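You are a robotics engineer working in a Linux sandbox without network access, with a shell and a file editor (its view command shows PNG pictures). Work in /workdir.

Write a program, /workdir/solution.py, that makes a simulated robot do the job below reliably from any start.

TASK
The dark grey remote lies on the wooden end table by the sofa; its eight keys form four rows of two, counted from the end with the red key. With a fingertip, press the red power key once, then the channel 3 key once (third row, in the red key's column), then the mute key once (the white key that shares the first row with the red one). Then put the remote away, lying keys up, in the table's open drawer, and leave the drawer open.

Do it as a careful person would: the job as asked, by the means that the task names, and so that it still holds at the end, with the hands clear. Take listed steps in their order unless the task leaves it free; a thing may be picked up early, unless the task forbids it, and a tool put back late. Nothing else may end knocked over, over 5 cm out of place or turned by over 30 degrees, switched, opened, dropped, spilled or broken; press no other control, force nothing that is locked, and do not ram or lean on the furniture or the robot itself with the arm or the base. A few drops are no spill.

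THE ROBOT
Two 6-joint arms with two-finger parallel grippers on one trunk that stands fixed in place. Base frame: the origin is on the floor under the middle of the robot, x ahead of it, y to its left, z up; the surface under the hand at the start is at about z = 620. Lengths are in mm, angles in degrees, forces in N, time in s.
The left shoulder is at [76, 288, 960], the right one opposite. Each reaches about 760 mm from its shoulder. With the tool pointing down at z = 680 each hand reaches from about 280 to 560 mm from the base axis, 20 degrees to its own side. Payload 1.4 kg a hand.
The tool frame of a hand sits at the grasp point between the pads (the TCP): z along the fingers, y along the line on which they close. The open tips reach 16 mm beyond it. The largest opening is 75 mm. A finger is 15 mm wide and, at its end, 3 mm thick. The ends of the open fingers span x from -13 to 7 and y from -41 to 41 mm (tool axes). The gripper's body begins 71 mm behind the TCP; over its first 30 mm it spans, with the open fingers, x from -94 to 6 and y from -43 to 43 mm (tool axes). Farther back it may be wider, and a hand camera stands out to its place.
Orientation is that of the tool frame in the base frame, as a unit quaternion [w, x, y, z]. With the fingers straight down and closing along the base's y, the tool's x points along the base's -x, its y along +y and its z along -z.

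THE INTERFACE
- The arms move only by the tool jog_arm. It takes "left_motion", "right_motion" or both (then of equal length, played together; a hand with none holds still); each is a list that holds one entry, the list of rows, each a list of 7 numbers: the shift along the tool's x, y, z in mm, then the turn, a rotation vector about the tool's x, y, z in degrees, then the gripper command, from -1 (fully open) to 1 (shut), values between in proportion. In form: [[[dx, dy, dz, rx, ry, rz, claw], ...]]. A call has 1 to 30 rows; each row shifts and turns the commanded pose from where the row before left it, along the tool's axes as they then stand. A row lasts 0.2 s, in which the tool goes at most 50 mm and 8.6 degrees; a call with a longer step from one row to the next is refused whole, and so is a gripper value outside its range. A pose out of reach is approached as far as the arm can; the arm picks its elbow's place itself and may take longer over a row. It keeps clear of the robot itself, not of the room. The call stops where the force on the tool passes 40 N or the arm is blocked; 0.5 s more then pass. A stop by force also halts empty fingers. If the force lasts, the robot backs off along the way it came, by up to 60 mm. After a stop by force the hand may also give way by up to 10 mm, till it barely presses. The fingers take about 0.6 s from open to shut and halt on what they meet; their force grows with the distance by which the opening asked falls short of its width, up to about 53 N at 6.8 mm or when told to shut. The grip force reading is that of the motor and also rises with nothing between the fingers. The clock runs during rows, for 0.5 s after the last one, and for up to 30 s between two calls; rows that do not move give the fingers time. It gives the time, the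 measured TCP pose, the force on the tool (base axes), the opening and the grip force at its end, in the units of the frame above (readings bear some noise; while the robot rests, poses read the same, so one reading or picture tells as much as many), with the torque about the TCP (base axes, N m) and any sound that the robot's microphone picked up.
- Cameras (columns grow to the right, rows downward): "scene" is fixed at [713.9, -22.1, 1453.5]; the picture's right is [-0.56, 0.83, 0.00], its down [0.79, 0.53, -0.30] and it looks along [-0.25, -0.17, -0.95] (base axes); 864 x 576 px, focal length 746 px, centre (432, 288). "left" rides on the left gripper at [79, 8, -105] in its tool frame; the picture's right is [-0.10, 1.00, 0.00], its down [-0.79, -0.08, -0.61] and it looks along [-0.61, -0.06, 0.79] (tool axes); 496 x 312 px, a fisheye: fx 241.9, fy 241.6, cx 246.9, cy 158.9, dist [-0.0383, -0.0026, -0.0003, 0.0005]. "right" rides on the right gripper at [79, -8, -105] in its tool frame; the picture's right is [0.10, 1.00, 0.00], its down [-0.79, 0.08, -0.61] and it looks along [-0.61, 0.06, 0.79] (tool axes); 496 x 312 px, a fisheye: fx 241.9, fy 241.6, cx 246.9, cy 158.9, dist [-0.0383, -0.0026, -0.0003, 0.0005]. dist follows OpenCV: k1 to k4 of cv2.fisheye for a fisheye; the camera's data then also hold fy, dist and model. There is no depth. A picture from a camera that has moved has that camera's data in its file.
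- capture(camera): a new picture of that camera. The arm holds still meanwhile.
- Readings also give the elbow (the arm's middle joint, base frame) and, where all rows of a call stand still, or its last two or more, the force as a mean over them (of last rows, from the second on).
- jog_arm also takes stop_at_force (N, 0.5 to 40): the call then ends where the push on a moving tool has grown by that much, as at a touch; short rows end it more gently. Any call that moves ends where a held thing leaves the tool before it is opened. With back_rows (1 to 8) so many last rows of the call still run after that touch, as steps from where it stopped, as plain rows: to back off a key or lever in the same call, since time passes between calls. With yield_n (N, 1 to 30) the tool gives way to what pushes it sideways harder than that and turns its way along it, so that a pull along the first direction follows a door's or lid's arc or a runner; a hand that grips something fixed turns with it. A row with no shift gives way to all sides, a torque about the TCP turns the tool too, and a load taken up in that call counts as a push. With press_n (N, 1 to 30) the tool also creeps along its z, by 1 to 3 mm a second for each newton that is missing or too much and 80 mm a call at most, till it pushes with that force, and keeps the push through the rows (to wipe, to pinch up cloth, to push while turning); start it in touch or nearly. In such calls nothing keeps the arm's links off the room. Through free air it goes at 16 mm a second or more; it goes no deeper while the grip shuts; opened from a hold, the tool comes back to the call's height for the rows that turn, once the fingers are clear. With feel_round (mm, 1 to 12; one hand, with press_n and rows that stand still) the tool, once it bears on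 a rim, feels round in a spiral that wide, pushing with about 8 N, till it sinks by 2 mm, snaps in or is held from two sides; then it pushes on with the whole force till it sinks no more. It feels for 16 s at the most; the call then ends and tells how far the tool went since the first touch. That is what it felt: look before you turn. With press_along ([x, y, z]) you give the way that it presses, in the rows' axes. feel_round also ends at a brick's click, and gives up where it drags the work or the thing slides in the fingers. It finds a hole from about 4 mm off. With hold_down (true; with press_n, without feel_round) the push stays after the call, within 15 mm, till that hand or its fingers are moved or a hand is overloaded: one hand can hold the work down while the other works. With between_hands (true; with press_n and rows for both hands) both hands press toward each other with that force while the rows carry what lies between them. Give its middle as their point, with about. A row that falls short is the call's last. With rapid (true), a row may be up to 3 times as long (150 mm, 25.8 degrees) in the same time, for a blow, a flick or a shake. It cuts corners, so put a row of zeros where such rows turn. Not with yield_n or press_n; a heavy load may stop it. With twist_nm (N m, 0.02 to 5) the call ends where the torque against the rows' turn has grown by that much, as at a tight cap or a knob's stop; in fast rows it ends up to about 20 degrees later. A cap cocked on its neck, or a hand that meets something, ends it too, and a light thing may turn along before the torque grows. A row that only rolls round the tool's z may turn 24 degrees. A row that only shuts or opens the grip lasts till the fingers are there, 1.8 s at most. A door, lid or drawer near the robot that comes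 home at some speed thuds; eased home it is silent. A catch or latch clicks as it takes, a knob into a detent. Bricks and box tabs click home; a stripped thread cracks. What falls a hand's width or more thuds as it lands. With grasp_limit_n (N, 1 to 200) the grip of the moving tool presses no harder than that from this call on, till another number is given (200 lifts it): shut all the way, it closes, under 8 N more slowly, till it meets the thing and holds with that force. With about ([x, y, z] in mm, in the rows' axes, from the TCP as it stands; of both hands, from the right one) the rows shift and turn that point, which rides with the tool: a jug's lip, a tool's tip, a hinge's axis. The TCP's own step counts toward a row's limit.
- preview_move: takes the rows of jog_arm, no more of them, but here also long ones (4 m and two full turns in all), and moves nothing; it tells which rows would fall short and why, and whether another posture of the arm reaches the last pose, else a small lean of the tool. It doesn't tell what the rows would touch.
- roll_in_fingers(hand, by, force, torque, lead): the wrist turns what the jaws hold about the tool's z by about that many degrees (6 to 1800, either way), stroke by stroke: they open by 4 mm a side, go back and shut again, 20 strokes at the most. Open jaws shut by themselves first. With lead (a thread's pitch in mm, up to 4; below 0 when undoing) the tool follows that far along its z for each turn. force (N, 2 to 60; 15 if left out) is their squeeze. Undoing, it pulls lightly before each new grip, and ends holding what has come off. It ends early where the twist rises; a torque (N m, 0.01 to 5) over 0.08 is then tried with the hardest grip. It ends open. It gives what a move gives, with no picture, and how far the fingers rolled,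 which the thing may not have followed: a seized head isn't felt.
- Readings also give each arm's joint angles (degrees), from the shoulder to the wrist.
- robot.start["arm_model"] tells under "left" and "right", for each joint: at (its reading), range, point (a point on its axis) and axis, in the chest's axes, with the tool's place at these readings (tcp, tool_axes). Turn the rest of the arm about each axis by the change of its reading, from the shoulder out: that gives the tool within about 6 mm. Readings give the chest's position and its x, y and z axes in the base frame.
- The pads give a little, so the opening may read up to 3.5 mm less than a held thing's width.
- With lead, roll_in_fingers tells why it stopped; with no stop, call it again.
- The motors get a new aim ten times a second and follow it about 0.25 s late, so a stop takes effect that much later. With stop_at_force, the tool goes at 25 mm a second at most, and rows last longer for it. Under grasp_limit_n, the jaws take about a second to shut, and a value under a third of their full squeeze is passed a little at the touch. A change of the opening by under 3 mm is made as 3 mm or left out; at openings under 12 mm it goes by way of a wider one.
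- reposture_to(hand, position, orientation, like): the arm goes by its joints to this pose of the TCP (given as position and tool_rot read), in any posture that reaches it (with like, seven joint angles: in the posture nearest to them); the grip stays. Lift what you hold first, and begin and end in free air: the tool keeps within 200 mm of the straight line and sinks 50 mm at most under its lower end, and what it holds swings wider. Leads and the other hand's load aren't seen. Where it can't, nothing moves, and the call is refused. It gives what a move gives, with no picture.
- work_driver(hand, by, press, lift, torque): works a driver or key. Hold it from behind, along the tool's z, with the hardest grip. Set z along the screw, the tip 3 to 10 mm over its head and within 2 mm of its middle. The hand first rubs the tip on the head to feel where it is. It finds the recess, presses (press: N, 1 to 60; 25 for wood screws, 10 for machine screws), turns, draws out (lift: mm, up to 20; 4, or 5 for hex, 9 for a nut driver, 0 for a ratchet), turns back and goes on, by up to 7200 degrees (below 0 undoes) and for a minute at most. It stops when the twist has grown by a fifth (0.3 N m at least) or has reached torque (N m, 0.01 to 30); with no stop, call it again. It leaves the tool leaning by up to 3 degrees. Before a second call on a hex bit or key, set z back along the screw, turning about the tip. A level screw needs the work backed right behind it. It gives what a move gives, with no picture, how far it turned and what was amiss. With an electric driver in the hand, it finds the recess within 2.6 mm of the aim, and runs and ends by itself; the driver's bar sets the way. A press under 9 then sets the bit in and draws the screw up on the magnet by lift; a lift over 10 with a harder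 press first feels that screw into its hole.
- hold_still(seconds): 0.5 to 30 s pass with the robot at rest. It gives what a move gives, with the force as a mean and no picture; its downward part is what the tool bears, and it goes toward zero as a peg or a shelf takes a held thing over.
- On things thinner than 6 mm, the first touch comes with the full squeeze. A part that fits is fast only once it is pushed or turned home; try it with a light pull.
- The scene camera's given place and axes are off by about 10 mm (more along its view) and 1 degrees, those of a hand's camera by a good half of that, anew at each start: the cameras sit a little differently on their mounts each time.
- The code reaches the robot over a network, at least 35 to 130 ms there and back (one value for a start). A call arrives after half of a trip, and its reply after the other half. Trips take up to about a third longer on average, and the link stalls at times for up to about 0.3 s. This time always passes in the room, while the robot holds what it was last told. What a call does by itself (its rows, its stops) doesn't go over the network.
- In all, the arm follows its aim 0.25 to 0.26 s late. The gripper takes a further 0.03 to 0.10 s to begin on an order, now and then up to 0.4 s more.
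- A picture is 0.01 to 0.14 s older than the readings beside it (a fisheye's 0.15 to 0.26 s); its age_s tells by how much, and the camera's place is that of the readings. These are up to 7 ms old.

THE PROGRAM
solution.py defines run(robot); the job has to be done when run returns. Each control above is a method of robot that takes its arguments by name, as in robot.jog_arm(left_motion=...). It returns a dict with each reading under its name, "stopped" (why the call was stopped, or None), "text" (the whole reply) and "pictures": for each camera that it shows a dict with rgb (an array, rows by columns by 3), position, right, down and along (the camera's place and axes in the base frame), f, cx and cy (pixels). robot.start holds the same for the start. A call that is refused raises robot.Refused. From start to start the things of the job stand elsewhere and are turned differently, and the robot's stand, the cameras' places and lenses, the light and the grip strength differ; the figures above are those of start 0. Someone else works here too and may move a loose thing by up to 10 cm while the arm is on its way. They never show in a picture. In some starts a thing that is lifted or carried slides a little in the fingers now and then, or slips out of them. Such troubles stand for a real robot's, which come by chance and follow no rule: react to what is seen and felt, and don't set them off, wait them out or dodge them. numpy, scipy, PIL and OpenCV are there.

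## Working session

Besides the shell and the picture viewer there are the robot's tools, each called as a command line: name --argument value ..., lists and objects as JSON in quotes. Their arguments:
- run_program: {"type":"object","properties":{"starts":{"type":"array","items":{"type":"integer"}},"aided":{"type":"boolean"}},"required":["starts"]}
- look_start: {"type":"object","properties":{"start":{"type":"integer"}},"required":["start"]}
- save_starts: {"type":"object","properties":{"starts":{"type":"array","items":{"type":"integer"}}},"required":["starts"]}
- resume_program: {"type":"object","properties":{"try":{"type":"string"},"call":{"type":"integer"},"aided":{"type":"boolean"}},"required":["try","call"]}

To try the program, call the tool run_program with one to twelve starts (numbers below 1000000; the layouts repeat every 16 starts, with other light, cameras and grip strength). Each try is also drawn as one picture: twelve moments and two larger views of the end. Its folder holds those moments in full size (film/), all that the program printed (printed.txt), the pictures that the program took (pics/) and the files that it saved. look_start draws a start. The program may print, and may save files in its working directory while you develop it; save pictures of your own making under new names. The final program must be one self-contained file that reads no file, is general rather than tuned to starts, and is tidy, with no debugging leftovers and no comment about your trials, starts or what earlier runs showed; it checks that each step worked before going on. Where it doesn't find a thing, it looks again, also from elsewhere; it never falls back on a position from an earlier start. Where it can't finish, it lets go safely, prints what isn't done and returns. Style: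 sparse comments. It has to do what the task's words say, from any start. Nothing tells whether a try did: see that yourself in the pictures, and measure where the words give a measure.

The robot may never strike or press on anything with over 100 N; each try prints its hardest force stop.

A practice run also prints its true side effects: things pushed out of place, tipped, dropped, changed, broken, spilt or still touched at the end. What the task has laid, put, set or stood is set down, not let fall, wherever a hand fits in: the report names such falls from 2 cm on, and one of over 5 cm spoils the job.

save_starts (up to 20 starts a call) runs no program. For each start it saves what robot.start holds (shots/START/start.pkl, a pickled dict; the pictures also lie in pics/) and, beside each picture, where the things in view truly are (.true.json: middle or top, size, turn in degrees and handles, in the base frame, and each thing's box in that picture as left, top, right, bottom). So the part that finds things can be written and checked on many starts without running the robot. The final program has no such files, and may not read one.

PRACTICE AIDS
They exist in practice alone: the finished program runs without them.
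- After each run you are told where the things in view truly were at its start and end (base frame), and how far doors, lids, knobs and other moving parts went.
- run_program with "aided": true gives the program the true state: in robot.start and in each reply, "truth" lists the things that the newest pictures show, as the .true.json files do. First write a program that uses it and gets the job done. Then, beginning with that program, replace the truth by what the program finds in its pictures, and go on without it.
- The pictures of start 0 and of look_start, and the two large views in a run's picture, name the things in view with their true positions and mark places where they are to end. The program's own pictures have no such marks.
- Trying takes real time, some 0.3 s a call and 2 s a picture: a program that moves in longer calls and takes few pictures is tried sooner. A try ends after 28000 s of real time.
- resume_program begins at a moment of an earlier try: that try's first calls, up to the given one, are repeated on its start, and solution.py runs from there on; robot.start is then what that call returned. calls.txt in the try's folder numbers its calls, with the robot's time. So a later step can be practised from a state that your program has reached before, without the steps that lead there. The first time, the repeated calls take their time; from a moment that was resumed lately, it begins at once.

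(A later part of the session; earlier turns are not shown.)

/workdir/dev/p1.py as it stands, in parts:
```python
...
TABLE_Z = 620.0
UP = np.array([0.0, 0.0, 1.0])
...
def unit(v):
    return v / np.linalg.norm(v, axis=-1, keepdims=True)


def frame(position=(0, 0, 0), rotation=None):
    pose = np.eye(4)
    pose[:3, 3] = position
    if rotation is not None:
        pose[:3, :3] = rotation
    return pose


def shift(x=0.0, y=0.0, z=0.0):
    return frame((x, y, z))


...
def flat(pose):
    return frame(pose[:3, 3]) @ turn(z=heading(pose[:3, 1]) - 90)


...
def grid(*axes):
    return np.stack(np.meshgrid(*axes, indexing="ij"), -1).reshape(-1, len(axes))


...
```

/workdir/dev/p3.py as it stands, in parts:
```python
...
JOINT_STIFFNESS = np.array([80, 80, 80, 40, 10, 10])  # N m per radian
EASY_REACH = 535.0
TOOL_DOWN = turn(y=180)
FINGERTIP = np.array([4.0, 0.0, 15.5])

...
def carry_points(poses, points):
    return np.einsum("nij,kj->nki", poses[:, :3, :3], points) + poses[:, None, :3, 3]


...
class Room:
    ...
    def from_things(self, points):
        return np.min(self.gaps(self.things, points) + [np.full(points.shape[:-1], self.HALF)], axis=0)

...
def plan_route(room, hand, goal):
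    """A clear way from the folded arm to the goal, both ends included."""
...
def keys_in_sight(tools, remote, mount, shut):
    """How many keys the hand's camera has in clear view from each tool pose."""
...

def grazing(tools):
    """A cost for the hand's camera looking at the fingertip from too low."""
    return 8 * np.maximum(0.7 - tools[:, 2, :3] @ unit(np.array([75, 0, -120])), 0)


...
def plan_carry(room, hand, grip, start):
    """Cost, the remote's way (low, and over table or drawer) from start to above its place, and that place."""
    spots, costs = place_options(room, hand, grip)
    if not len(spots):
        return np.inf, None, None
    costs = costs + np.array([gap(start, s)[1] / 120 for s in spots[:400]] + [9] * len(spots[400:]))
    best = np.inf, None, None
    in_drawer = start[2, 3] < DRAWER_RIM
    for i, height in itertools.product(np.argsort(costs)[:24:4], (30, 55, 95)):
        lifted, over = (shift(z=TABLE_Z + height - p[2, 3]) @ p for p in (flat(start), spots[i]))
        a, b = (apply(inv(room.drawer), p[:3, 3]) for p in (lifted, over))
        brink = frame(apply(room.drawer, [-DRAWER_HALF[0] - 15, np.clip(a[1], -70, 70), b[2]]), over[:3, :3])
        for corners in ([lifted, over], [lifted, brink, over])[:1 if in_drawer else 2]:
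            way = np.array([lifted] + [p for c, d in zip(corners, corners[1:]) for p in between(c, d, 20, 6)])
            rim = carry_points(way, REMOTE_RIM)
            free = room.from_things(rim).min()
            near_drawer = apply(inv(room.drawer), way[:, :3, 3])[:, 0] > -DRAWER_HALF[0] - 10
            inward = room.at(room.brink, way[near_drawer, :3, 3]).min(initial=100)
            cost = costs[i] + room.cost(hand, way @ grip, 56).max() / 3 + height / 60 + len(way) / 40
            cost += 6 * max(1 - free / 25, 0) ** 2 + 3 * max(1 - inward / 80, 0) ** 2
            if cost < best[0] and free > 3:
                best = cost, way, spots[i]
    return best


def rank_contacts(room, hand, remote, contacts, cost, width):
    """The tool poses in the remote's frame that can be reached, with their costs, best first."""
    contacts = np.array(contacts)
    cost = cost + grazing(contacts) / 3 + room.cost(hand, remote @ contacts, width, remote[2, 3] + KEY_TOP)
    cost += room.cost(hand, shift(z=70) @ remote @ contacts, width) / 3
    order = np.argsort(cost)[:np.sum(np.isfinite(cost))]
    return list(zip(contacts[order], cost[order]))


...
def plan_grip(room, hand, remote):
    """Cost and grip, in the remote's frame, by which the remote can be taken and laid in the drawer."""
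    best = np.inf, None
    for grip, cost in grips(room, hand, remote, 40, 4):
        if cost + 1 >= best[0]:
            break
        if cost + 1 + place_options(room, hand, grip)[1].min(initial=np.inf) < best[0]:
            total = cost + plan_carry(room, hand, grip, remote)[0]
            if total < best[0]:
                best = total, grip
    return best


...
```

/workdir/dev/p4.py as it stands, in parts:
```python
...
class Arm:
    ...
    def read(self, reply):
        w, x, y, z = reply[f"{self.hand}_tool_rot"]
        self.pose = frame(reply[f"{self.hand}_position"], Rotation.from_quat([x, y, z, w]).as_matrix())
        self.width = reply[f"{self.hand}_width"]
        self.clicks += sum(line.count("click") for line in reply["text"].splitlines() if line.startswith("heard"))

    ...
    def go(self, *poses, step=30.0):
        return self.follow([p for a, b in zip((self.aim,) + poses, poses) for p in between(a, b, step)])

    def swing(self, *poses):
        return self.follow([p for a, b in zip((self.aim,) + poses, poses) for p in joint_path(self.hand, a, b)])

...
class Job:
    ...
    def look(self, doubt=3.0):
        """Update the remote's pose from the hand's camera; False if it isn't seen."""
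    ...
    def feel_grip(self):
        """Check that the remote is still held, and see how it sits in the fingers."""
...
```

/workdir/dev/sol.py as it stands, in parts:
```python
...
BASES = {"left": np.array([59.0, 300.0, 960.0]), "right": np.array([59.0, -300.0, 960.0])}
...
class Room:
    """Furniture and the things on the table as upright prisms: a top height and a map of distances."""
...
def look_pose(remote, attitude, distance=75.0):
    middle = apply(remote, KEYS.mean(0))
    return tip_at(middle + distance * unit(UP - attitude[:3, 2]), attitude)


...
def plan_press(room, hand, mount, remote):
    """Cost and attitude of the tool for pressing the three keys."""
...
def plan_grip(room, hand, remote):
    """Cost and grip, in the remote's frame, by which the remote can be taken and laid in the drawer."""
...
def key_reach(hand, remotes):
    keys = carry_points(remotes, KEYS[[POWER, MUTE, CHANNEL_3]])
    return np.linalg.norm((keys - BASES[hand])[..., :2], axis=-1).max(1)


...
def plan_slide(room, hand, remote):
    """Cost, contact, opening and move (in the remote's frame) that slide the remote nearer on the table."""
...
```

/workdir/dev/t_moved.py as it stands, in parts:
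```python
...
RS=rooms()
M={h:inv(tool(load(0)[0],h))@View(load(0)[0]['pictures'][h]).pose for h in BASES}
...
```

```bash
cd /workdir/dev && cat p4.py; cat dbg.py
```

```text
# ---------------------------------------------------------------- moving

class GiveUp(Exception):
    pass


class Arm:
    """One arm: aim is the pose last commanded, pose the one last read."""

    def __init__(self, robot, hand):
        self.robot, self.hand, self.claw, self.clicks = robot, hand, -1.0, 0
        self.read(robot.start)
        self.aim = self.pose
        picture = View(robot.start["pictures"][hand])
        self.mount = inv(self.pose) @ picture.pose
        self.shots = [(picture, self.width)]
        self.calibrated = False

    def read(self, reply):
        w, x, y, z = reply[f"{self.hand}_tool_rot"]
        self.pose = frame(reply[f"{self.hand}_position"], Rotation.from_quat([x, y, z, w]).as_matrix())
        self.width = reply[f"{self.hand}_width"]
        self.clicks += sum(line.count("click") for line in reply["text"].splitlines() if line.startswith("heard"))

    def follow(self, poses):
        """Go through the poses; False if the move was cut short."""
        for i in range(0, len(poses), 30):
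            part = list(poses[i:i + 30])
            rows = [[*map(float, to_vector(inv(a) @ b)), self.claw] for a, b in zip([self.aim] + part, part)]
            reply = self.robot.jog_arm(**{f"{self.hand}_motion": [rows]})
            self.read(reply)
            self.aim = self.pose if reply["stopped"] or "out of reach" in reply["text"] else part[-1]
            if reply["stopped"]:
                return False
        return True

    def go(self, *poses, step=30.0):
        return self.follow([p for a, b in zip((self.aim,) + poses, poses) for p in between(a, b, step)])

    def swing(self, *poses):
        return self.follow([p for a, b in zip((self.aim,) + poses, poses) for p in joint_path(self.hand, a, b)])

    def aim_for(self, pose):
        """The command that brings the soft joints to the pose, if they trail as they do now."""
        trail = to_vector(inv(self.pose) @ self.aim)
        return frame(self.aim[:3, 3] - self.pose[:3, 3]) @ pose @ turn(*trail[3:])

    def set_opening(self, width):
        self.claw = float(1 - width / 37.5)
        self.follow([self.aim] * 3)

    def view(self):
        view = View(self.robot.capture(camera=self.hand)["pictures"][self.hand], self.pose @ self.mount)
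        mask_hand(view, self.mount, self.width)
        return view

    def calibrate(self):
        """Learn where the camera sits from the look of the open and the shut fingers."""
        for width in (75, 0):
            self.set_opening(width)
            self.shots = self.shots[-2:] + [(self.view(), self.width)]
        mount, share = fit_mount(self.shots, self.mount)
        if share > 0.55:
            self.mount, self.calibrated = mount, True

    def tip(self):
        return apply(self.pose, FINGERTIP)


# ---------------------------------------------------------------- the job

class Job:
    def __init__(self, robot):
        self.robot = robot
        self.arms = {hand: Arm(robot, hand) for hand in BASES}
        self.arm = None                       # the arm at work
        self.room = self.drawer = None
        self.remote = self.planned = None     # where it is taken to lie now, and was for the plan
        self.surveyed = self.sighted = None   # as last seen by the scene camera and by a hand's
        self.attitude = self.grip = None
        self.offsets, self.failures = [], []

    def failed(self):
        """Note that the tool's pose didn't serve, so that the next plan differs."""
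        self.failures.append(self.arm.aim)
        return False

    # -- looking

    def park(self, swing=85):
        if self.arm:
            self.arm.go(shift(z=35) @ self.arm.aim)
            self.arm.go(*plan_route(self.room, self.arm.hand, self.arm.aim)[::-1], step=45)
            self.arm = self.attitude = None
        for hand, arm in self.arms.items():
            aside = folded(hand, swing * np.sign(BASES[hand][1]))
            if gap(arm.aim, aside)[0] > 30 and not arm.swing(folded(hand, joints_of(hand, arm.aim)[0]), aside):
                raise GiveUp(f"the {hand} arm met something on its way aside")

    def search_by_hand(self):
        for hand, swing in itertools.product(BASES, (0, -35, 35)):
            arm = self.arms[hand]
            arm.swing(folded(hand, swing), forward(hand, [swing, 25, 85, 65, 0, 0]))
            view = arm.view()
            found = find_remote(view, frame(view.aim_point(TABLE_Z)), 350)
            self.park()
            if found:
                return grounded(view, found[0]) @ flat(found[0])
        raise GiveUp("the remote isn't to be seen lying keys up")

    def survey(self):
        """With the arms aside, find the remote, the drawer and the things around them."""
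        for swing in (85, 105, 95):
            self.park(swing)
            view = View(self.robot.capture(camera="scene")["pictures"]["scene"])
            found = find_remote(view, frame(view.aim_point(TABLE_Z)), 500, doubt=1.0)
            if found:
                correction = grounded(view, found[0])
                self.surveyed, view.pose = correction @ flat(found[0]), correction @ view.pose
            elif swing == 95:
                self.surveyed, self.sighted = inv(self.offset()) @ self.search_by_hand(), None
            else:
                continue
            if self.drawer is None:
                self.drawer = find_drawer(view, self.surveyed)
            if self.drawer is not None:
                self.room = Room(self.drawer, view, self.failures)
                self.align()
                self.remote, self.sighted = self.offset() @ self.surveyed, None
                return
        raise GiveUp("the open drawer isn't to be seen")

    def offset(self):
        return shift(*np.median(self.offsets, axis=0)) if self.offsets else frame()

    def align(self):
        """Correct the scene camera's view of the room by where a hand's camera has seen the remote."""
        if self.sighted is not None and np.all(np.less(gap(flat(self.sighted), self.surveyed), (50, 7))):
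            self.offsets.append((self.sighted - self.surveyed)[:2, 3])
        self.room.drawer = self.offset() @ self.drawer

    def look(self, doubt=3.0):
        """Update the remote's pose from the hand's camera; False if it isn't seen."""
        view = self.arm.view()
        found = find_remote(view, self.remote, 120, doubt, self.remote) or find_remote(view, flat(self.remote), 260)
        self.sighted = found[0] if found else None
        if found:
            self.remote = found[0]
        return bool(found)

    def in_place(self, reach=20):
        return np.all(np.less(gap(flat(self.remote), flat(self.planned)), (reach, 10)))

    def approach(self, hand, pose, width):
        """Bring a hand near the remote; False if that doesn't lie where it was seen."""
        arm = self.arm = self.arms[hand]
        self.planned = self.remote
        way = plan_route(self.room, hand, pose)
        if not (arm.swing(way[0]) and arm.go(*way[1:], step=45)):
            return self.failed()
        for _ in range(3):
            if not arm.calibrated:
                arm.calibrate()
        arm.set_opening(width)
        if not (self.look() or arm.go(arm.aim @ shift(z=-35)) and self.look()):
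            return self.failed()
        if not self.in_place(28):
            return False
        self.align()
        self.planned = self.remote
        return True

    def hover(self, target, tolerance):
        """Bring the tool from above to a pose that depends on the remote's, correcting by sight."""
        arm = self.arm
        for tries, height in enumerate([18] + [0] * 9):
            goal = arm.aim_for(shift(z=height) @ target())
            over = shift(z=18) @ goal
            way = between(arm.aim, shift(z=max(over[2, 3] - arm.aim[2, 3], 0)) @ arm.aim)
            way += between(way[-1], over) + between(over, goal, 7)
            if not (arm.follow(way) and self.look()):
                break
            if not self.in_place():
                return False
            miss = apply(target(), FINGERTIP) - arm.tip()
            if not height and np.hypot(*miss[:2]) < tolerance * (1 + tries / 9) and abs(miss[2]) < 6:
                return True
        return self.failed()

    # -- taking hold

    def reach_down(self, hand, contact, width):
        """Lower the fingers beside the remote to a pose given in its frame."""
        if not (self.approach(hand, shift(z=75) @ self.remote @ contact, width)
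                and self.hover(lambda: shift(z=30) @ self.remote @ contact, 2.0)):
            return False
        arm = self.arm
        for tries in range(4):
            height = (arm.pose - self.remote @ contact)[2, 3]
            if height < 1.5 * tries:
                return True
            if tries and height > 10 or not arm.go(shift(z=-height) @ arm.aim, step=5):
                break
            if self.look() and not self.in_place():
                return False
        return self.failed()

    def take_hold(self):
        self.grip = inv(self.remote) @ self.arm.pose
        self.arm.set_opening(0)
        return self.feel_grip()

    def holding(self):
        return self.grip is not None and abs(self.arm.width - 2 * REMOTE_HALF[0]) < 8

    def feel_grip(self):
        """Check that the remote is still held, and see how it sits in the fingers."""
        if not self.holding():
            return False
        self.remote = self.arm.pose @ inv(self.grip)
        if self.look(doubt=20.0):
            self.grip = inv(self.remote) @ self.arm.pose
        return True

    def release(self):
        arm, self.grip = self.arm, None
        arm.set_opening(75)
        arm.go(shift(z=45) @ arm.aim, step=10)
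        seen = self.look()
        arm.go(shift(z=max(TABLE_Z + 50 - arm.tip()[2], 0)) @ arm.aim, step=20)
        return seen

    def slide_nearer(self):
        """Slide a far remote over the table to where the arm is firm and sees well; False if there is no way."""
        plans = {hand: plan_slide(self.room, hand, self.remote) for hand in self.arms}
        hand = min(plans, key=lambda h: plans[h][0])
        _, contact, width, move = plans[hand]
        if contact is None:
            return False
        if self.reach_down(hand, contact, width) and (width == 0 or self.take_hold()):
            arm, start = self.arm, flat(self.remote)
            slack = unit(move[:3, 3]) * 10 * (width == 0)
            held = inv(start) @ shift(z=2) @ arm.pose
            arm.go(*[p @ held for p in between(start, start @ frame(slack) @ move, 12, 4)])
            self.remote, self.sighted = flat(arm.pose @ inv(held)), None
        if self.grip is not None:
            self.release()
        return True

    def bring_in_reach(self):
        for _ in range(4):
            near = min(key_reach(hand, self.remote[None])[0] for hand in self.arms) < EASY_REACH
            if near or self.remote[2, 3] < DRAWER_RIM or not self.slide_nearer():
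                return
            self.survey()

    # -- pressing

    def press(self, key):
        if self.attitude is None:
            self.bring_in_reach()
            plans = {hand: plan_press(self.room, hand, arm.mount, self.remote) for hand, arm in self.arms.items()}
            hand = min(plans, key=lambda h: plans[h][0])
            if np.isinf(plans[hand][0]):
                raise GiveUp("the keys are out of reach")
            if not self.approach(hand, look_pose(self.remote, plans[hand][1]), 0):
                return False
            self.attitude = plans[hand][1]
        arm, clicks = self.arm, self.arm.clicks
        if not self.hover(lambda: tip_at(apply(self.remote, KEYS[key]) + 12 * UP, self.attitude), 1.5):
            return False
        top = arm.aim
        touch = shift(z=apply(self.remote, KEYS[key])[2] + 1 - arm.tip()[2]) @ top
        way = between(top, touch, 2)
        for forces in ((2, 4.5, 7, 7), (10, 13, 13), (16, 20, 20)):
            if arm.clicks == clicks:
                arm.follow(way + [pushing(arm.hand, touch, force) for force in forces])
                way = []
        on_key = arm.clicks == clicks and self.look() and np.linalg.norm(arm.tip() - apply(self.remote, KEYS[key])) < 6
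        arm.go(shift(z=12) @ touch, shift(z=20) @ top, step=45)
        return arm.clicks > clicks or on_key or self.failed()

    # -- putting away

    def stowed(self):
        corners = apply(inv(self.room.drawer) @ self.remote, REMOTE_RIM)
        return (abs(self.remote[2, 3] - DRAWER_FLOOR) < 20 and slope(self.remote) < 10
                and np.all(abs(corners[:, :2]) < DRAWER_HALF + 25))

    def pick_up(self):
        plans = {hand: plan_grip(self.room, hand, self.remote) for hand in self.arms}
        hand = min(plans, key=lambda h: plans[h][0])
        if plans[hand][1] is None:
            raise GiveUp("no hand can bring the remote to the drawer")
        if not (self.reach_down(hand, plans[hand][1], 75) and self.take_hold()):
            return False
        lifted = self.arm.go(shift(z=35) @ self.arm.aim, step=10) and self.feel_grip()
        return lifted and apply(self.grip, FINGERTIP)[2] < REMOTE_HEIGHT - 6

    def carry(self):
        """Bring the remote to just above the drawer's floor; if the hand is held up, back where it came from."""
        arm = self.arm
        _, way, spot = plan_carry(self.room, arm.hand, self.grip, self.remote)
        if way is None:
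            return self.failed()
        for stage, slack in ((way, 30), ([way[-1], shift(z=85) @ spot], 30), ([shift(z=25) @ spot], 12)):
            poses = [p @ self.grip for p in stage]
            arrived = arm.go(*map(arm.aim_for, poses), step=20) and arm.pose[2, 3] < poses[-1][2, 3] + slack
            if not self.feel_grip():
                return False
            if not arrived:
                self.failed()
                nearest = np.linalg.norm((way - self.remote)[:, :2, 3], axis=1).argmin()
                arm.go(*(way[nearest::-1] @ self.grip))
                return False
        return True

    def set_down(self, ground):
        """Lower the remote till the ground bears it, let go and draw the hand back."""
        arm = self.arm
        height = (arm.pose @ inv(self.grip))[2, 3] - ground
        arm.go(shift(z=-max(height - 3, 0)) @ arm.aim, step=6)
        trail = (arm.pose - arm.aim)[2, 3]
        for _ in range(12):
            if not (arm.go(shift(z=-4) @ arm.aim) and self.holding()) or (arm.pose - arm.aim)[2, 3] > trail + 6:
                break
        self.remote = arm.pose @ inv(self.grip)
        arm.go(shift(z=5) @ arm.aim)
        return self.release()

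    def let_go(self):
        if self.holding():
            below = (self.arm.pose @ inv(self.grip))[None, :3, 3]
            self.set_down(TABLE_Z if self.room.at(self.room.table, below)[0] == 0 else DRAWER_FLOOR)
        elif self.grip is not None:
            self.release()

    def put_away(self):
        if self.stowed():
            return True
        self.bring_in_reach()
        if self.pick_up() and self.carry():
            return self.set_down(DRAWER_FLOOR) and self.stowed()
        self.let_go()
        return False


def run(robot):
    job = Job(robot)
    steps = [("press the power key", lambda: job.press(POWER), True),
             ("press the channel 3 key", lambda: job.press(CHANNEL_3), False),
             ("press the mute key", lambda: job.press(MUTE), False),
             ("lay the remote keys up in the drawer", job.put_away, True)]
    try:
        while steps:
            name, step, survey_first = steps[0]
            for tries in range(8):
                if tries or survey_first:
                    job.survey()
                if step():
                    break
            else:
                raise GiveUp("it failed eight times")
            print("Done:", steps.pop(0)[0])
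    except (GiveUp, robot.Refused) as trouble:
        print(f"Not done ({trouble}):", "; ".join(name for name, _, _ in steps))
    try:
        job.let_go()
        job.park()
    except (GiveUp, robot.Refused) as trouble:
        print(f"Not done ({trouble}): draw the hands back")


# ---- development logging
import pickle, time, traceback
np.set_printoptions(precision=1, suppress=True, linewidth=220)
OUT = open('out.txt', 'w'); LOG = []; JOGS = []; DEPTH = [0]; JOB = [None]; NOW = [0]; TRUTH = {}; NPIC = [0]
def say(*a): print(f'{NOW[0]:6.1f}', ' ' * DEPTH[0], *a, file=OUT, flush=True)
def pz(P): return f'{P[:3,3]} h{heading(P[:3,1])-90:.0f} s{slope(P):.1f}'
def wrap(cls, name, after=None, quiet=False):
    f = getattr(cls, name)
    def g(self, *a, **k):
        if cls is Job: JOB[0] = self
        if not quiet: say('>', name, *[x for x in a if isinstance(x, (int, str, float))])
        DEPTH[0] += 1
        try: r = f(self, *a, **k)
        finally: DEPTH[0] -= 1
        say('<', name, r if isinstance(r, (bool, np.bool_)) else '', after(self, r, a) if after else '')
        return r
    setattr(cls, name, g)
def tr():
    t = TRUTH.get('television remote'); return f"true {t['centre']} {t['yaw']} t{t['tilt']}" if t else ''
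def lk(j, r, a):
    g = inv(j.remote) @ j.arm.pose
    return f'#{NPIC[0]} {pz(j.remote)} tip {apply(g, FINGERTIP)} zax {np.degrees(g[:2,2])} trail {(j.arm.pose-j.arm.aim)[:3,3]} w{j.arm.width} {tr()}'
wrap(Job, 'survey', lambda j, r, a: f'{pz(j.surveyed)} drawer {pz(j.drawer)} off {np.array(j.offsets).ravel()} {tr()}')
wrap(Job, 'look', lk, True)
wrap(Job, 'approach', lambda j, r, a: f'q {joints_of(j.arm.hand,j.arm.aim)} tilt {180-slope(j.arm.aim):.0f} off {np.array(j.offsets).ravel()}')
for n in ('slide_nearer', 'reach_down', 'press', 'hover', 'pick_up', 'carry', 'set_down', 'put_away', 'search_by_hand'): wrap(Job, n)
wrap(Arm, 'calibrate', lambda s, r, a: f'{s.calibrated} {s.mount[:3,3]}', True)
_pg, _pc = plan_grip, plan_carry
def plan_grip(room, hand, remote):
    global plan_carry
    keep, plan_carry = plan_carry, _pc
    c, G = _pg(room, hand, remote); plan_carry = keep
    say('plan_grip', hand, round(c, 1), '' if G is None else f'at {G[1,3]:.0f} pitch {np.degrees(np.arcsin(G[2,0])):.0f} lean {np.degrees(np.arcsin(G[2,1])):.0f}'); return c, G
def plan_carry(room, hand, grip, start):
    r = _pc(room, hand, grip, start)
    say('plan_carry', round(r[0], 1), '' if r[1] is None else f'h{r[1][0][2,3]-620:.0f} n{len(r[1])} spot {pz(inv(room.drawer)@r[2])} abs {r[2][:3,3]} drawer {pz(room.drawer)}'); return r
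_ps = plan_slide
def plan_slide(room, hand, remote):
    r = c, G, w, m = _ps(room, hand, remote)
    say('plan_slide', hand, round(c, 1), '' if G is None else f'w{w} at {G[:2,3]} pitch {np.degrees(np.arcsin(G[2,0])):.0f} lean {np.degrees(np.arcsin(G[2,1])):.0f} to {pz(remote@m)}'); return r
class Spy:
    def __init__(s, r): s.r, s.start, s.Refused = r, r.start, r.Refused
    def note(s, r):
        t = r.get('truth')
        if t:
            TRUTH.clear()
            for x in (t if isinstance(t, list) else t['things']): TRUTH[x['name']] = x
    def capture(s, **k):
        r = s.r.capture(**k); s.note(r); NPIC[0] += 1; j = JOB[0]; c = k['camera']
        p = dict(r['pictures'][c]); a = j.arms.get(c)
        LOG.append(dict(cam=c, pic=p, truth=dict(TRUTH), remote=j.remote, pose=a and a.pose, mount=a and a.mount, width=a and a.width)); return r
    def jog_arm(s, **k):
        r = s.r.jog_arm(**k); NOW[0] = r['time']
        ex = [l for l in r['text'].split('\n') if not l.startswith(('left_', 'right_', 'time', 'chest', 'left joints', 'right joints'))]
        h = 'left' if 'left_motion' in k else 'right'; rows = k[h + '_motion'][0]
        a = JOB[0].arms[h]; aim = a.aim
        for row in rows: aim = aim @ from_vector(row[:6])
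        JOGS.append(dict(hand=h, aim=aim, n=len(rows), **{k[len(h)+1:]: v for k, v in r.items() if k.startswith(h + '_')}))
        if ex or r['stopped'] or len(rows) == 1: say('jog', h, len(rows), r[h + '_position'], r[h + '_ft_force'], r[h + '_width'], r['stopped'] or '', ex or '')
        return r
_run = run
def run(robot):
    try: _run(Spy(robot))
    except Exception: say(traceback.format_exc()); print('CRASH')
    pickle.dump(LOG, open('log.pkl', 'wb')); pickle.dump(JOGS, open('jogs.pkl', 'wb'))
```

```bash
cd /workdir/runs; ls; grep -h "heard" 01[3-6]*/out.txt | cut -c1-220 | head -60
```

```text
003_start1
004_start15
004_start8
004_start9
005_start12
006_start12
007_start0
007_start1
007_start2
007_start3
007_start4
007_start5
008_start25
008_start26
008_start27
008_start30
008_start31
009_start0
009_start2
009_start28
010_start16
010_start18
010_start19
010_start22
010_start29
011_start39
011_start40
011_start41
011_start42
011_start46
011_start47
012_start25
012_start31
012_start5
013_start111
013_start112
013_start115
013_start118
013_start121
013_start126
014_start4
015_start4
016_start4
  31.4   jog left 10 [504.4, 231.2, 655.8] [-4.2, 0.2, 9.2] 0.0  ['heard: click']
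  42.4   jog left 9 [431.6, 237.2, 656.1] [-2.8, 1.0, 7.9] 0.0  ['heard: click']
  54.6   jog left 11 [498.7, 203.1, 655.9] [-1.4, -0.5, 8.8] 0.0  ['heard: click']
  83.7    jog left 4 [447.6, 227.8, 667.4] [2.1, -1.1, -4.6] 56.2  ['heard: click, click']
  66.5   jog right 10 [475.8, -232.0, 655.6] [-0.1, 0.3, 8.5] 0.0  ['heard: click']
  76.3   jog right 11 [523.3, -181.1, 656.1] [1.9, 0.5, 8.3] 0.0  ['heard: click']
  89.0   jog right 12 [453.7, -213.5, 655.8] [-1.1, -0.1, 8.3] 0.0  ['heard: click']
 118.2   jog right 9 [432.1, -240.4, 654.2] [-1.4, -0.3, 7.5] 0.0  ['heard: click']
 125.8   jog right 9 [493.8, -212.0, 654.1] [-1.2, -0.7, 7.8] 0.0  ['heard: click']
 135.9   jog right 9 [419.2, -215.2, 654.1] [-3.2, -1.5, 9.0] 0.0  ['heard: click']
 209.1    jog right 10 [407.8, -155.7, 672.1] [-0.4, 0.2, -0.3] 0.0 stopped in row 5 (right hand): the held thing left the tool; the commanded pose is now the measured one ['heard: click, click', 'stopped in row 5 (right
  67.4   jog right 10 [484.9, -187.6, 653.3] [-0.1, -0.3, 9.5] 0.0  ['heard: click']
  77.5   jog right 10 [438.5, -240.0, 653.2] [-2.8, -0.8, 9.9] 0.0  ['heard: click']
  84.9   jog right 10 [505.6, -205.4, 653.4] [-0.9, -1.3, 7.6] 0.0  ['heard: click']
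  30.1   jog left 9 [284.7, 276.1, 655.4] [-1.2, 0.9, 7.0] 0.0  ['heard: click']
  37.5   jog left 10 [352.6, 294.9, 654.8] [-2.2, -1.4, 8.1] 0.0  ['heard: click']
  47.3   jog left 12 [277.9, 301.4, 655.1] [-1.2, 0.9, 11.4] 0.0  ['heard: click']
  30.5   jog left 9 [337.5, 198.2, 654.9] [0.5, 0.4, 5.3] 0.0  ['heard: click']
  40.3   jog left 10 [363.4, 263.4, 654.6] [0.2, -0.1, 7.1] 0.0  ['heard: click']
  51.6   jog left 3 [306.5, 210.8, 654.6] [-0.8, 0.5, 6.1] 0.0  ['heard: click']
```

```bash
cd /workdir/runs; cat ../dev/brief.sh; for r in 013_start111 013_start115 013_start121; do echo == $r; awk '/> pick_up/{f=1} f' $r/out.txt | grep -v "hover\|approach" | cut -c1-200 | head -42; done
```

```text
grep -E "survey  |plan_|False|held thing|click|stopped|reach|Trace|Error|< (press|put_away|draw_near|slide)" "$1"/out.txt | sed -E 's/ +/ /g; s/ drawer \[.*off \[[^]]*\]?//; s/\[.heard: /[/' | cut -c1-${2:-150}
== 013_start111
  63.9   > pick_up
  63.9    plan_grip left 13.7 at 12 pitch -35 lean 0
  63.9    plan_grip right inf 
  63.9    > reach_down left 75
  74.2      < look True #16 [438.4 232.8 621.1] h-99 s2.1 tip [-0.3 19.2 78.8] zax [-0.4 31.5] trail [-2.3 -0.2  3.4] w75.0 
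  76.1      < look True #17 [438.2 232.2 620.9] h-99 s2.1 tip [-2.7 17.6 49.1] zax [-0.2 32.6] trail [-3.4  0.8  2.3] w75.0 
  78.0      < look True #18 [436.8 230.9 621.2] h-99 s1.8 tip [-2.4 19.3 32. ] zax [-0.7 33. ] trail [-3.6  1.2  2.6] w75.0 
  80.4     < look True #19 [437.2 230.9 622.2] h-98 s2.5 tip [-1.6 18.6  2.2] zax [ 0.2 32.8] trail [-3.2  1.1  4. ] w75.0 
  80.4    < reach_down True 
  82.1    < look True #20 [439.8 230.3 621.1] h-99 s3.1 tip [ 1.2 18.3  3.8] zax [ 1.1 32.9] trail [-1.5 -2.3  4.3] w55.5 
  83.7    jog left 4 [447.6, 227.8, 667.4] [2.1, -1.1, -4.6] 56.2  ['heard: click, click']
  83.7    < look False #21 [435.7 231.3 648.5] h-99 s2.8 tip [ 1.2 18.3  3.8] zax [ 1.1 32.9] trail [-5.3 -1.4 -3.5] w56.2 
  83.7   < pick_up True 
  83.7   > carry
  83.7    plan_carry 8.4 h30 n15 spot [  0. -30. 466.] h-45 s0.0 abs [537.9  59.3 466. ] drawer [567.9  59.8   0. ] h-89 s0.0
  85.1    jog left 15 [446.8, 228.5, 667.7] [0.1, 0.0, 0.8] 0.0 stopped in row 1 (left hand): the held thing left the tool; the commanded pose is now the measured one ['stopped in row 1 (left hand): t
  85.1   < carry False 
  88.3   < look False #22 [435.7 231.3 648.5] h-99 s2.8 tip [-1.3 18.9 46.3] zax [ 1.5 32.8] trail [ 0.8  0.  -2.7] w75.0 
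  89.6   jog left 1 [447.6, 228.5, 710.0] [2.5, -0.7, -2.4] 75.0  
  89.6  < put_away False 
  89.6  > survey
  97.5  < survey  [443.5 224.2 620. ] h-95 s0.0 drawer [577.9  53.4   0. ] h-89 s0.0 off [-10.    4.   -9.5   6.4 -11.1   7.6] 
  97.5  > put_away
  97.5   > pick_up
  97.5    plan_grip left 13.5 at 12 pitch -35 lean 0
  97.5    plan_grip right inf 
  97.5    > reach_down left 75
 107.3      < look True #24 [432.2 231.2 620.9] h-99 s1.7 tip [-1.6 20.1 79.1] zax [-0.7 31.9] trail [-0.5 -0.3  3.5] w75.0 
 109.1      < look True #25 [432.1 229.9 620.7] h-99 s2.1 tip [-3.1 17.4 48.9] zax [-0.2 32.3] trail [-1.7  0.5  2.4] w75.0 
 111.0      < look True #26 [431.  229.5 622.1] h-99 s2.0 tip [-2.7 20.  32.1] zax [-0.3 33. ] trail [-0.9  1.9  4. ] w75.0 
 113.0      < look True #27 [431.6 228.8 621.6] h-99 s1.9 tip [-0.9 17.9 31. ] zax [-0.5 32.7] trail [-0.8  1.8  2.6] w75.0 
 115.3     < look True #28 [431.1 228.8 622.3] h-98 s2.2 tip [-0.3 18.   2.3] zax [ 0.4 32.7] trail [-0.3  1.6  3.6] w75.0 
 115.3    < reach_down True 
 116.9    < look True #29 [433.3 226.9 620.8] h-99 s3.4 tip [ 0.7 16.4  3.9] zax [ 1.3 32.5] trail [ 0.  -1.3  3.7] w55.5 
 118.5    < look True #30 [423.9 229.8 645.6] h-99 s2.5 tip [ 0.8 17.9  3.4] zax [ 1.5 32.7] trail [-7.4  1.3 -7.4] w55.5 
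 118.5   < pick_up True 
 118.5   > carry
 118.5    plan_carry 9.2 h30 n15 spot [  0. -30. 466.] h-45 s0.0 abs [537.4  59.5 466. ] drawer [567.4  60.1   0. ] h-89 s0.0
 122.2    < look True #31 [534.8  69.2 659.1] h-135 s2.4 tip [ 0.7 28.4  1.1] zax [-0.6 34.6] trail [-2.9  3.6 -1.3] w55.5 
 124.5    < look True #32 [533.7  60.2 548.6] h-134 s0.8 tip [ 1.1 26.6  1.5] zax [-0.3 34.4] trail [-7.8  5.1 -3.6] w55.5 
 126.0    < look True #33 [546.1  51.6 491.4] h-134 s2.3 tip [ 0.  19.3  3.5] zax [ 0.2 33.3] trail [-3.9  3.1 -0.6] w55.5 
 126.0   < carry True 
== 013_start115
 147.2   > pick_up
 147.2    plan_grip left inf 
 147.2    plan_grip right 2.5 at 23 pitch -14 lean -0
 147.2    > reach_down right 75
 156.2      < look True #31 [ 489.3 -203.8  618.9] h-250 s2.1 tip [-9.2 18.2 86.1] zax [  0.7 -12.4] trail [ 6.3 -3.2  7.3] w75.0 
 158.2      < look True #32 [ 487.  -204.4  619.4] h-250 s1.9 tip [ 0.8 20.5 50.5] zax [  0.6 -14.1] trail [ 4.5 -2.6  8.4] w75.0 
 160.3      < look True #33 [ 486.5 -204.9  618.9] h-250 s2.1 tip [ 0.8 24.1 30. ] zax [  0.1 -12.8] trail [ 1.9 -3.1  5.7] w75.0 
 162.4      < look True #34 [ 486.  -204.8  618.4] h-250 s1.9 tip [ 0.  18.7 33.9] zax [ -0.5 -14.7] trail [ 4.2 -2.1  7.2] w75.0 
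 164.5      < look True #35 [ 486.7 -205.4  619.2] h-250 s2.3 tip [ 1.3 24.3 30.5] zax [  0.  -13.2] trail [ 2.2 -2.2  6.3] w75.0 
 166.4      < look True #36 [ 487.  -205.9  619.1] h-250 s2.2 tip [ 0.7 21.7 32. ] zax [  0.  -13.8] trail [ 2.4 -1.9  6.2] w75.0 
 168.6     < look True #37 [ 485.9 -206.2  618.9] h-250 s2.5 tip [ 1.  22.3  3.2] zax [  0.  -13.5] trail [ 1.6 -1.8  7.1] w75.0 
 168.6    < reach_down True 
 170.4    < look True #38 [ 485.5 -205.   618.9] h-251 s2.5 tip [-0.3 22.3  3.1] zax [  0.1 -13.5] trail [ 1.6 -1.7  7. ] w55.4 
 173.0    jog right 4 [462.3, -213.2, 663.6] [-0.9, 0.8, 0.0] 0.0 stopped in row 4 (right hand): the held thing left the tool; the commanded pose is now the measured one ['stopped in row 4 (right hand
 173.0   < pick_up False 
 176.4   < look True #39 [ 480.7 -204.8  620.1] h-251 s2.3 tip [-1.4 16.4 68.6] zax [ -0.1 -13.1] trail [ 0.8  0.  -4.6] w75.0 
 177.6   jog right 1 [463.0, -213.2, 703.9] [2.5, 0.9, -2.9] 75.0  
 177.6  < put_away False 
 177.6  > survey
 185.4  < survey  [ 498.1 -216.1  620. ] h-246 s0.0 drawer [372.9 -88.6   0. ] h-224 s0.0 off [-21.1  13.5 -14.4  12.1 -19.9   6.9 -19.8   8.3 -22.6   3.8 -17.4  11.6 -17.4  11.3] 
 185.4  > put_away
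 185.4   > pick_up
 185.4    plan_grip left inf 
 185.4    plan_grip right 1.9 at 23 pitch -14 lean -0
 185.4    > reach_down right 75
 194.2      < look True #41 [ 480.5 -205.4  618.7] h-250 s2.0 tip [-1.6 18.3 85.9] zax [  0.2 -12.3] trail [ 3.8 -0.2  6.9] w75.0 
 196.1      < look True #42 [ 479.  -206.3  619.3] h-251 s1.9 tip [ 0.4 19.5 49.3] zax [  0.7 -14.2] trail [ 3.8 -0.3  6.9] w75.0 
 198.1      < look True #43 [ 479.  -206.2  619.2] h-251 s2.2 tip [ 1.2 23.7 30.6] zax [  0.5 -12.9] trail [1.9 0.3 5.1] w75.0 
 200.2      < look True #44 [ 478.6 -206.3  619. ] h-250 s2.3 tip [-0.  19.9 32.6] zax [  0.1 -14.1] trail [3.2 0.4 5.6] w75.0 
 202.6     < look True #45 [ 477.5 -207.   618.7] h-250 s2.3 tip [ 0.1 20.8  3.1] zax [  0.2 -13.8] trail [2.3 0.  6.5] w74.9 
 202.6    < reach_down True 
 204.6    < look True #46 [ 478.9 -206.7  618.7] h-250 s2.5 tip [-0.2 19.9  3.2] zax [  0.2 -14. ] trail [4.6 0.4 6.6] w55.4 
 206.4    < look True #47 [ 472.4 -208.2  640.3] h-250 s1.4 tip [-0.2 19.6  3.1] zax [  0. -14.] trail [-1.4 -0.9 -6.6] w55.4 
 206.4   < pick_up True 
 206.4   > carry
 206.4    plan_carry 0.9 h30 n10 spot [  0. -15. 466.] h-30 s0.0 abs [364.6 -66.8 466. ] drawer [354.2 -77.6   0. ] h-224 s0.0
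 209.1    jog right 10 [407.8, -155.7, 672.1] [-0.4, 0.2, -0.3] 0.0 stopped in row 5 (right hand): the held thing left the tool; the commanded pose is now the measured one ['heard: click, click', 'sto
 209.1   < carry False 
 212.4   < look True #48 [ 454.  -188.9  619.5] h-254 s2.5 tip [46.1 31.9 79.2] zax [ -0.1 -11. ] trail [-0.2  0.9 -3.5] w75.0 
 213.7   jog right 1 [407.6, -155.2, 713.4] [3.9, 0.6, -2.7] 75.0  
 213.7  < put_away False 
 213.7  > survey
== 013_start121
  55.6   > pick_up
  55.6    plan_grip left 9.8 at -14 pitch -28 lean -0
  55.6    plan_grip right inf 
  55.6    > reach_down left 75
  65.1      < look True #13 [337.9 310.1 619. ] h-257 s0.5 tip [ -3.1 -16.2  82.7] zax [  0.6 -27.5] trail [-0.2  0.3  4.5] w74.9 
  66.8      < look True #14 [338.6 310.7 617.7] h-257 s0.6 tip [ -1.7 -14.4  50.7] zax [  0.9 -26.3] trail [-1.6 -1.1  4.1] w74.9 
  68.8      < look True #15 [338.5 310.8 617.9] h-257 s0.7 tip [ -0.1 -18.6  32.9] zax [  0.1 -27.1] trail [-0.3 -0.6  5.1] w74.9 
  71.1     < look True #16 [338.8 311.1 618.2] h-257 s0.8 tip [  0.8 -16.5   3.3] zax [  0.3 -27. ] trail [-2.3 -0.2  6.6] w74.9 
  71.1    < reach_down True 
  72.8    < look True #17 [339.9 311.5 618.3] h-257 s0.5 tip [  0.1 -17.6   3.4] zax [ -0.  -27.1] trail [-0.1 -0.2  6.8] w55.4 
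  74.5    < look True #18 [335.  310.4 645.8] h-257 s1.4 tip [  0.6 -17.7   2.9] zax [  0.7 -26.8] trail [-4.8 -0.7 -1.3] w55.4 
  74.5   < pick_up True 
  74.5   > carry
  74.5    plan_carry 6.3 h30 n18 spot [  0. -30. 466.] h-225 s0.0 abs [477.8   6.2 466. ] drawer [507.8   6.5   0. ] h-89 s0.0
  83.0    < look True #19 [481.2  11.9 651.9] h46 s0.2 tip [  0.2 -17.5   3.1] zax [  0.2 -27. ] trail [-1.7  5.1  0.9] w55.4 
  85.1    < look True #20 [474.8   8.2 551.5] h45 s1.0 tip [ -0.2 -17.4   3.1] zax [ -0.3 -27. ] trail [-4.8  6.6  1.2] w55.4 
  86.7    < look True #21 [479.7   2.2 489.7] h45 s0.6 tip [  0.2 -16.9   3.2] zax [  0.2 -26.9] trail [-3.3  3.1  0. ] w55.4 
  86.7   < carry True 
  86.7   > set_down 466.0
  89.0    jog left 1 [490.7, -7.0, 486.0] [-2.6, 1.7, 3.1] 55.4  
  89.7    jog left 1 [493.2, -9.6, 485.5] [-6.8, 5.0, 6.9] 55.4  
  90.5    jog left 1 [494.4, -11.1, 485.3] [-6.5, 5.1, 9.3] 55.4  
  91.2    jog left 1 [494.6, -11.9, 486.2] [5.5, -4.3, -4.2] 55.4  
  94.8    < look True #22 [483.6  -4.4 467.6] h45 s1.5 tip [ 0.6 -6.5 36.4] zax [  1.2 -26.5] trail [-6.2  5.1 -6.2] w74.5 
  97.3   < set_down True 
  97.3  < put_away True 
```

```bash
cd /workdir/dev && mkdir -p bak && cp p1.py p2.py p3.py p4.py dbg.py bak/ && python3 - <<'EOF'
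import re
p3=open('p3.py').read()
old=p3[p3.index('def plan_carry('):p3.index('def rank_contacts(')]
new=old.replace('''"""Cost, the remote's way (low, and over table or drawer) from start to above its place, and that place."""''',
'''"""Cost, the lifted remote's way (low, and over table or drawer) to above its place, and that place."""''')
new=new.replace('''    for i, height in itertools.product(np.argsort(costs)[:24:4], (30, 55, 95)):
        lifted, over = (shift(z=TABLE_Z + height - p[2, 3]) @ p for p in (flat(start), spots[i]))
''','''    level = TABLE_Z + LIFT if in_drawer else start[2, 3]
    for i, rise in itertools.product(np.argsort(costs)[:24:4], (0, 20, 70)):
        lifted, over = (shift(z=level + rise - p[2, 3]) @ p for p in (flat(start), spots[i]))
''').replace('height / 60','rise / 10')
p3=p3.replace(old,new)
p3=p3.replace("total = cost + plan_carry(room, hand, grip, remote)[0]","total = cost + plan_carry(room, hand, grip, shift(z=LIFT) @ remote)[0]")
p3=p3.replace("EASY_REACH = 535.0\n","EASY_REACH = 535.0\nLIFT = 25.0\n")
p3=p3.replace('''def grazing(tools):''','''def viewpoints(room, hand, mount, remote, pose, width):
    """The pose near the given one from which the keys are best seen, and a second one apart from it."""
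    ahead = unit(pose[:3, 0] * [1, 1, 0])
    offsets = np.array([a * ahead + z * UP for a, z in grid(np.arange(-20, 81, 20.0), [0, 35])])
    poses = np.array([frame(o) @ pose for o in offsets])
    cost = np.minimum(room.cost(hand, poses, width), 100) + np.linalg.norm(offsets, axis=1) / 30
    cost += 10 * np.maximum(1 - room.from_things(carry_points(poses, [FINGERTIP])[:, 0]) / 70, 0)
    cost -= sum(keys_in_sight(poses, frame(a * ahead) @ remote, mount, width == 0) for a in (-20, 0, 20)) / 2
    apart = np.linalg.norm(offsets - offsets[cost.argmin()], axis=1) > 30
    return poses[cost.argmin()], poses[apart][cost[apart].argmin()]


def grazing(tools):''')
open('p3.py','w').write(p3)
p4=open('p4.py').read()
p4=p4.replace('''        way = plan_route(self.room, hand, pose)
        if not (arm.swing(way[0])''','''        first, second = viewpoints(self.room, hand, arm.mount, self.remote, pose, width)
        way = plan_route(self.room, hand, first)
        if not (arm.swing(way[0])''')
p4=p4.replace("arm.go(arm.aim @ shift(z=-35)) and self.look()","arm.go(second) and self.look()")
p4=p4.replace('''        lifted = self.arm.go(shift(z=35) @ self.arm.aim, step=10) and self.feel_grip()
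''','''        arm = self.arm
        lifted = arm.go(shift(z=LIFT + (arm.pose - arm.aim)[2, 3]) @ arm.aim, step=10) and self.feel_grip()
''')
open('p4.py','w').write(p4)
EOF
sh dev.sh; cat t_tight.py; cat t_moved.py
```

```text
from t_slide import *
import os
def rooms():
    if os.path.exists('rooms.pkl'): return pickle.load(open('rooms.pkl','rb'))
    out=[]
    for s in range(16):
        d,v,room,R=getroom(s); out.append((v,room.drawer,R))
    pickle.dump(out,open('rooms.pkl','wb')); return out
def det(room,h,P,w,lowest):
    q,centre,link,axis=inverse(h,P[None]); sp=hand_spheres(w)
    wrist=[centre-45*axis,centre-75*axis,centre-45*(axis+link),centre-WRIST*link]
    pts=np.concatenate([carry_points(P[None],sp[:,:3]),np.stack(wrist,1)],1); g=(room.clearance(pts)-np.r_[sp[:,3],32,34,35,48])[0]; g[[0,5]]+=14
    m,f=room.margins(h,P[None],w,lowest)
    return f'free {f[0]:.0f}(#{g.argmin()}:{g.min():.0f}) jm {m.min():.0f}(j{m.argmin()+1})'
if __name__=='__main__':
  for s,(v,D,R) in enumerate(rooms()):
    room=Room(D,v)
    for it in range(4):
        if min(key_reach(h,R[None])[0] for h in BASES)<535: break
        P={h:plan_slide(room,h,R) for h in BASES}; h=min(P,key=lambda h:P[h][0]); c,G,w,m=P[h]
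        if G is None: print('no slide'); break
        print(s,'   slide',h,round(c,1),w,gs(G),det(room,h,R@G,w,642)); R=R@m
    P={h:plan_grip(room,h,R) for h in BASES}; h=min(P,key=lambda h:P[h][0]); g,G=P[h]
    if G is None: print(s,'NO GRIP'); continue
    cc,way,spot=plan_carry(room,h,G,R); sp=inv(room.drawer)@spot
    print(s,h[0],f'{g:.1f}',gs(G),det(room,h,R@G,75,642),f'| {cc:.1f} spot',sp[:2,3],round(heading(sp[:3,1])),det(room,h,spot@G,70,466),'wall',(DRAWER_HALF-abs(apply(sp,REMOTE_RIM)[:,:2])).min().round(),'way',room.margins(h,way@G,56)[1].min().round(),room.margins(h,way@G,56)[0].min().round())
from t_tight import *
from multiprocessing import Pool
cv2.setNumThreads(1)
RS=rooms()
M={h:inv(tool(load(0)[0],h))@View(load(0)[0]['pictures'][h]).pose for h in BASES}
def one(k):
    s=k%16; v,D,R0=RS[s]; room=Room(D,v); rng=np.random.default_rng(k)
    for _ in range(500):
        a=rng.uniform(0,6.28); r=rng.uniform(40,100); R=shift(r*np.cos(a),r*np.sin(a))@R0@turn(z=rng.uniform(-25,25))
        if room.at(room.edge,apply(R,REMOTE_RIM)).min()>4 and room.from_things(apply(R,REMOTE_RIM)).min()>4: break
    else: return f'{k} no room'
    o=f'{k:3d} L{s} {R[:2,3].round()} h{heading(R[:3,1])-90:.0f} free {room.from_things(apply(R,REMOTE_RIM)).min():.0f}'
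    for it in range(4):
        reach=min(key_reach(h,R[None])[0] for h in BASES)
        if reach<535: break
        P={h:plan_slide(room,h,R) for h in BASES}; h=min(P,key=lambda h:P[h][0]); c,G,w,m=P[h]
        if G is None: o+=f' NOSLIDE({reach:.0f})'; break
        o+=f' slide({reach:.0f},w{w},{c:.0f})'; R=R@m
    c,a=min((plan_press(room,h,M[h],R) for h in BASES),key=lambda p:p[0]); o+=f' press {c:.1f} t{180-slope(a):.0f}'
    g=min(plan_grip(room,h,R)[0] for h in BASES); o+=f' grip {g:.1f}'
    return o
if __name__=='__main__':
    for o in Pool(2).imap(one,range(int(sys.argv[1]))): print(o,flush=True)
```

```bash
cd /workdir/dev && cat > t_view.py <<'EOF'
from t_moved import *
def vp(room,h,R,pose,w):
    a,b=viewpoints(room,h,M[h],R,pose,w)
    ah=unit(pose[:3,0]*[1,1,0])
    def d(p): 
        o=(p-pose)[:3,3]; return f'({o@ah:.0f},{o[2]:.0f}|{"".join(str(keys_in_sight(p[None],frame(x*ah)@R,M[h],w==0)[0]) for x in (-20,0,20))}|c{room.cost(h,p[None],w)[0]:.0f})'
    return d(pose)+'->'+d(a)+d(b)
for s,(v,D,R) in enumerate(RS):
    room=Room(D,v); o=f'{s:2d}'
    for it in range(4):
        if min(key_reach(h,R[None])[0] for h in BASES)<535: break
        P={h:plan_slide(room,h,R) for h in BASES}; h=min(P,key=lambda h:P[h][0]); c,G,w,m=P[h]
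        o+=f' S{w}'+vp(room,h,R,shift(z=75)@R@G,w); R=R@m
    P={h:plan_press(room,h,M[h],R) for h in BASES}; h=min(P,key=lambda h:P[h][0])
    o+=' P'+vp(room,h,R,look_pose(R,P[h][1]),0)
    P={h:plan_grip(room,h,R) for h in BASES}; h=min(P,key=lambda h:P[h][0]); g,G=P[h]
    o+=f' G{g:.0f}'+vp(room,h,R,shift(z=75)@R@G,75)
    cc,way,spot=plan_carry(room,h,G,shift(z=21)@R); o+=f' carry {cc:.1f} h{way[0][2,3]-620:.0f}'
    print(o,flush=True)
EOF
python3 t_view.py
```

```text
 0 S75(0,0|888|c3)->(20,35|888|c0)(20,0|888|c0) P(0,0|788|c0)->(0,0|788|c0)(0,35|887|c0) G1(0,0|866|c0)->(40,0|888|c0)(40,35|888|c0) carry 0.3 h21
 1 P(0,0|788|c0)->(0,0|788|c0)(0,35|888|c0) G1(0,0|886|c0)->(20,0|888|c0)(40,35|888|c0) carry 0.4 h21
 2 S75(0,0|888|c0)->(0,0|888|c0)(40,0|888|c0) P(0,0|887|c0)->(0,0|887|c0)(20,35|888|c0) G0(0,0|876|c0)->(20,0|887|c0)(40,35|888|c0) carry 0.4 h21
 3 S0(0,0|788|c0)->(0,0|788|c0)(0,35|888|c0) S75(0,0|865|c0)->(40,0|888|c0)(60,35|888|c0) P(0,0|788|c0)->(0,0|788|c0)(0,35|888|c0) G1(0,0|866|c0)->(40,0|888|c0)(40,35|888|c0) carry 0.3 h21
 4 P(0,0|887|c0)->(0,0|887|c0)(20,35|888|c0) G1(0,0|876|c0)->(20,0|887|c0)(40,35|888|c0) carry 0.7 h21
 5 P(0,0|788|c0)->(0,0|788|c0)(0,35|887|c0) G1(0,0|876|c0)->(20,0|887|c0)(40,35|888|c0) carry 0.9 h21
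 6 S75(0,0|888|c0)->(0,0|888|c0)(0,35|888|c0) P(0,0|676|c0)->(0,0|676|c0)(0,35|776|c0) G4(0,0|888|c0)->(0,0|888|c0)(40,0|888|c0) carry 1.6 h21
 7 S75(0,0|888|c0)->(0,0|888|c0)(40,0|888|c0) P(0,0|787|c0)->(0,0|787|c0)(0,35|887|c0) G0(0,0|886|c0)->(20,0|888|c0)(20,35|888|c0) carry 0.3 h21
 8 S75(0,0|888|c0)->(0,0|888|c0)(40,0|888|c0) P(0,0|788|c0)->(0,0|788|c0)(20,35|888|c0) G0(0,0|887|c0)->(0,0|887|c0)(40,0|888|c0) carry 0.3 h21
 9 P(0,0|788|c0)->(0,0|788|c0)(0,35|887|c0) G9(0,0|644|c1)->(0,0|644|c1)(40,0|876|c4) carry 5.3 h21
10 P(0,0|888|c0)->(0,0|888|c0)(0,35|888|c0) G8(0,0|764|c0)->(40,0|887|c0)(80,0|888|c0) carry 5.9 h21
11 P(0,0|887|c0)->(0,0|887|c0)(20,35|888|c0) G1(0,0|866|c0)->(40,0|888|c0)(40,35|888|c0) carry 1.0 h21
12 P(0,0|887|c0)->(0,0|887|c0)(40,35|888|c0) G1(0,0|886|c0)->(20,0|888|c0)(40,35|888|c0) carry 0.5 h21
13 S75(0,0|888|c0)->(0,0|888|c0)(40,0|888|c0) P(0,0|787|c0)->(0,0|787|c0)(0,35|887|c0) G0(0,0|887|c0)->(0,0|887|c0)(40,0|888|c0) carry 0.4 h21
14 P(0,0|888|c0)->(0,0|888|c0)(0,35|888|c0) G7(0,0|764|c0)->(40,0|887|c0)(80,0|888|c1) carry 5.3 h21
15 P(0,0|788|c0)->(0,0|788|c0)(0,35|888|c0) G10(0,0|887|c0)->(0,0|887|c0)(40,0|888|c0) carry 8.3 h21
```

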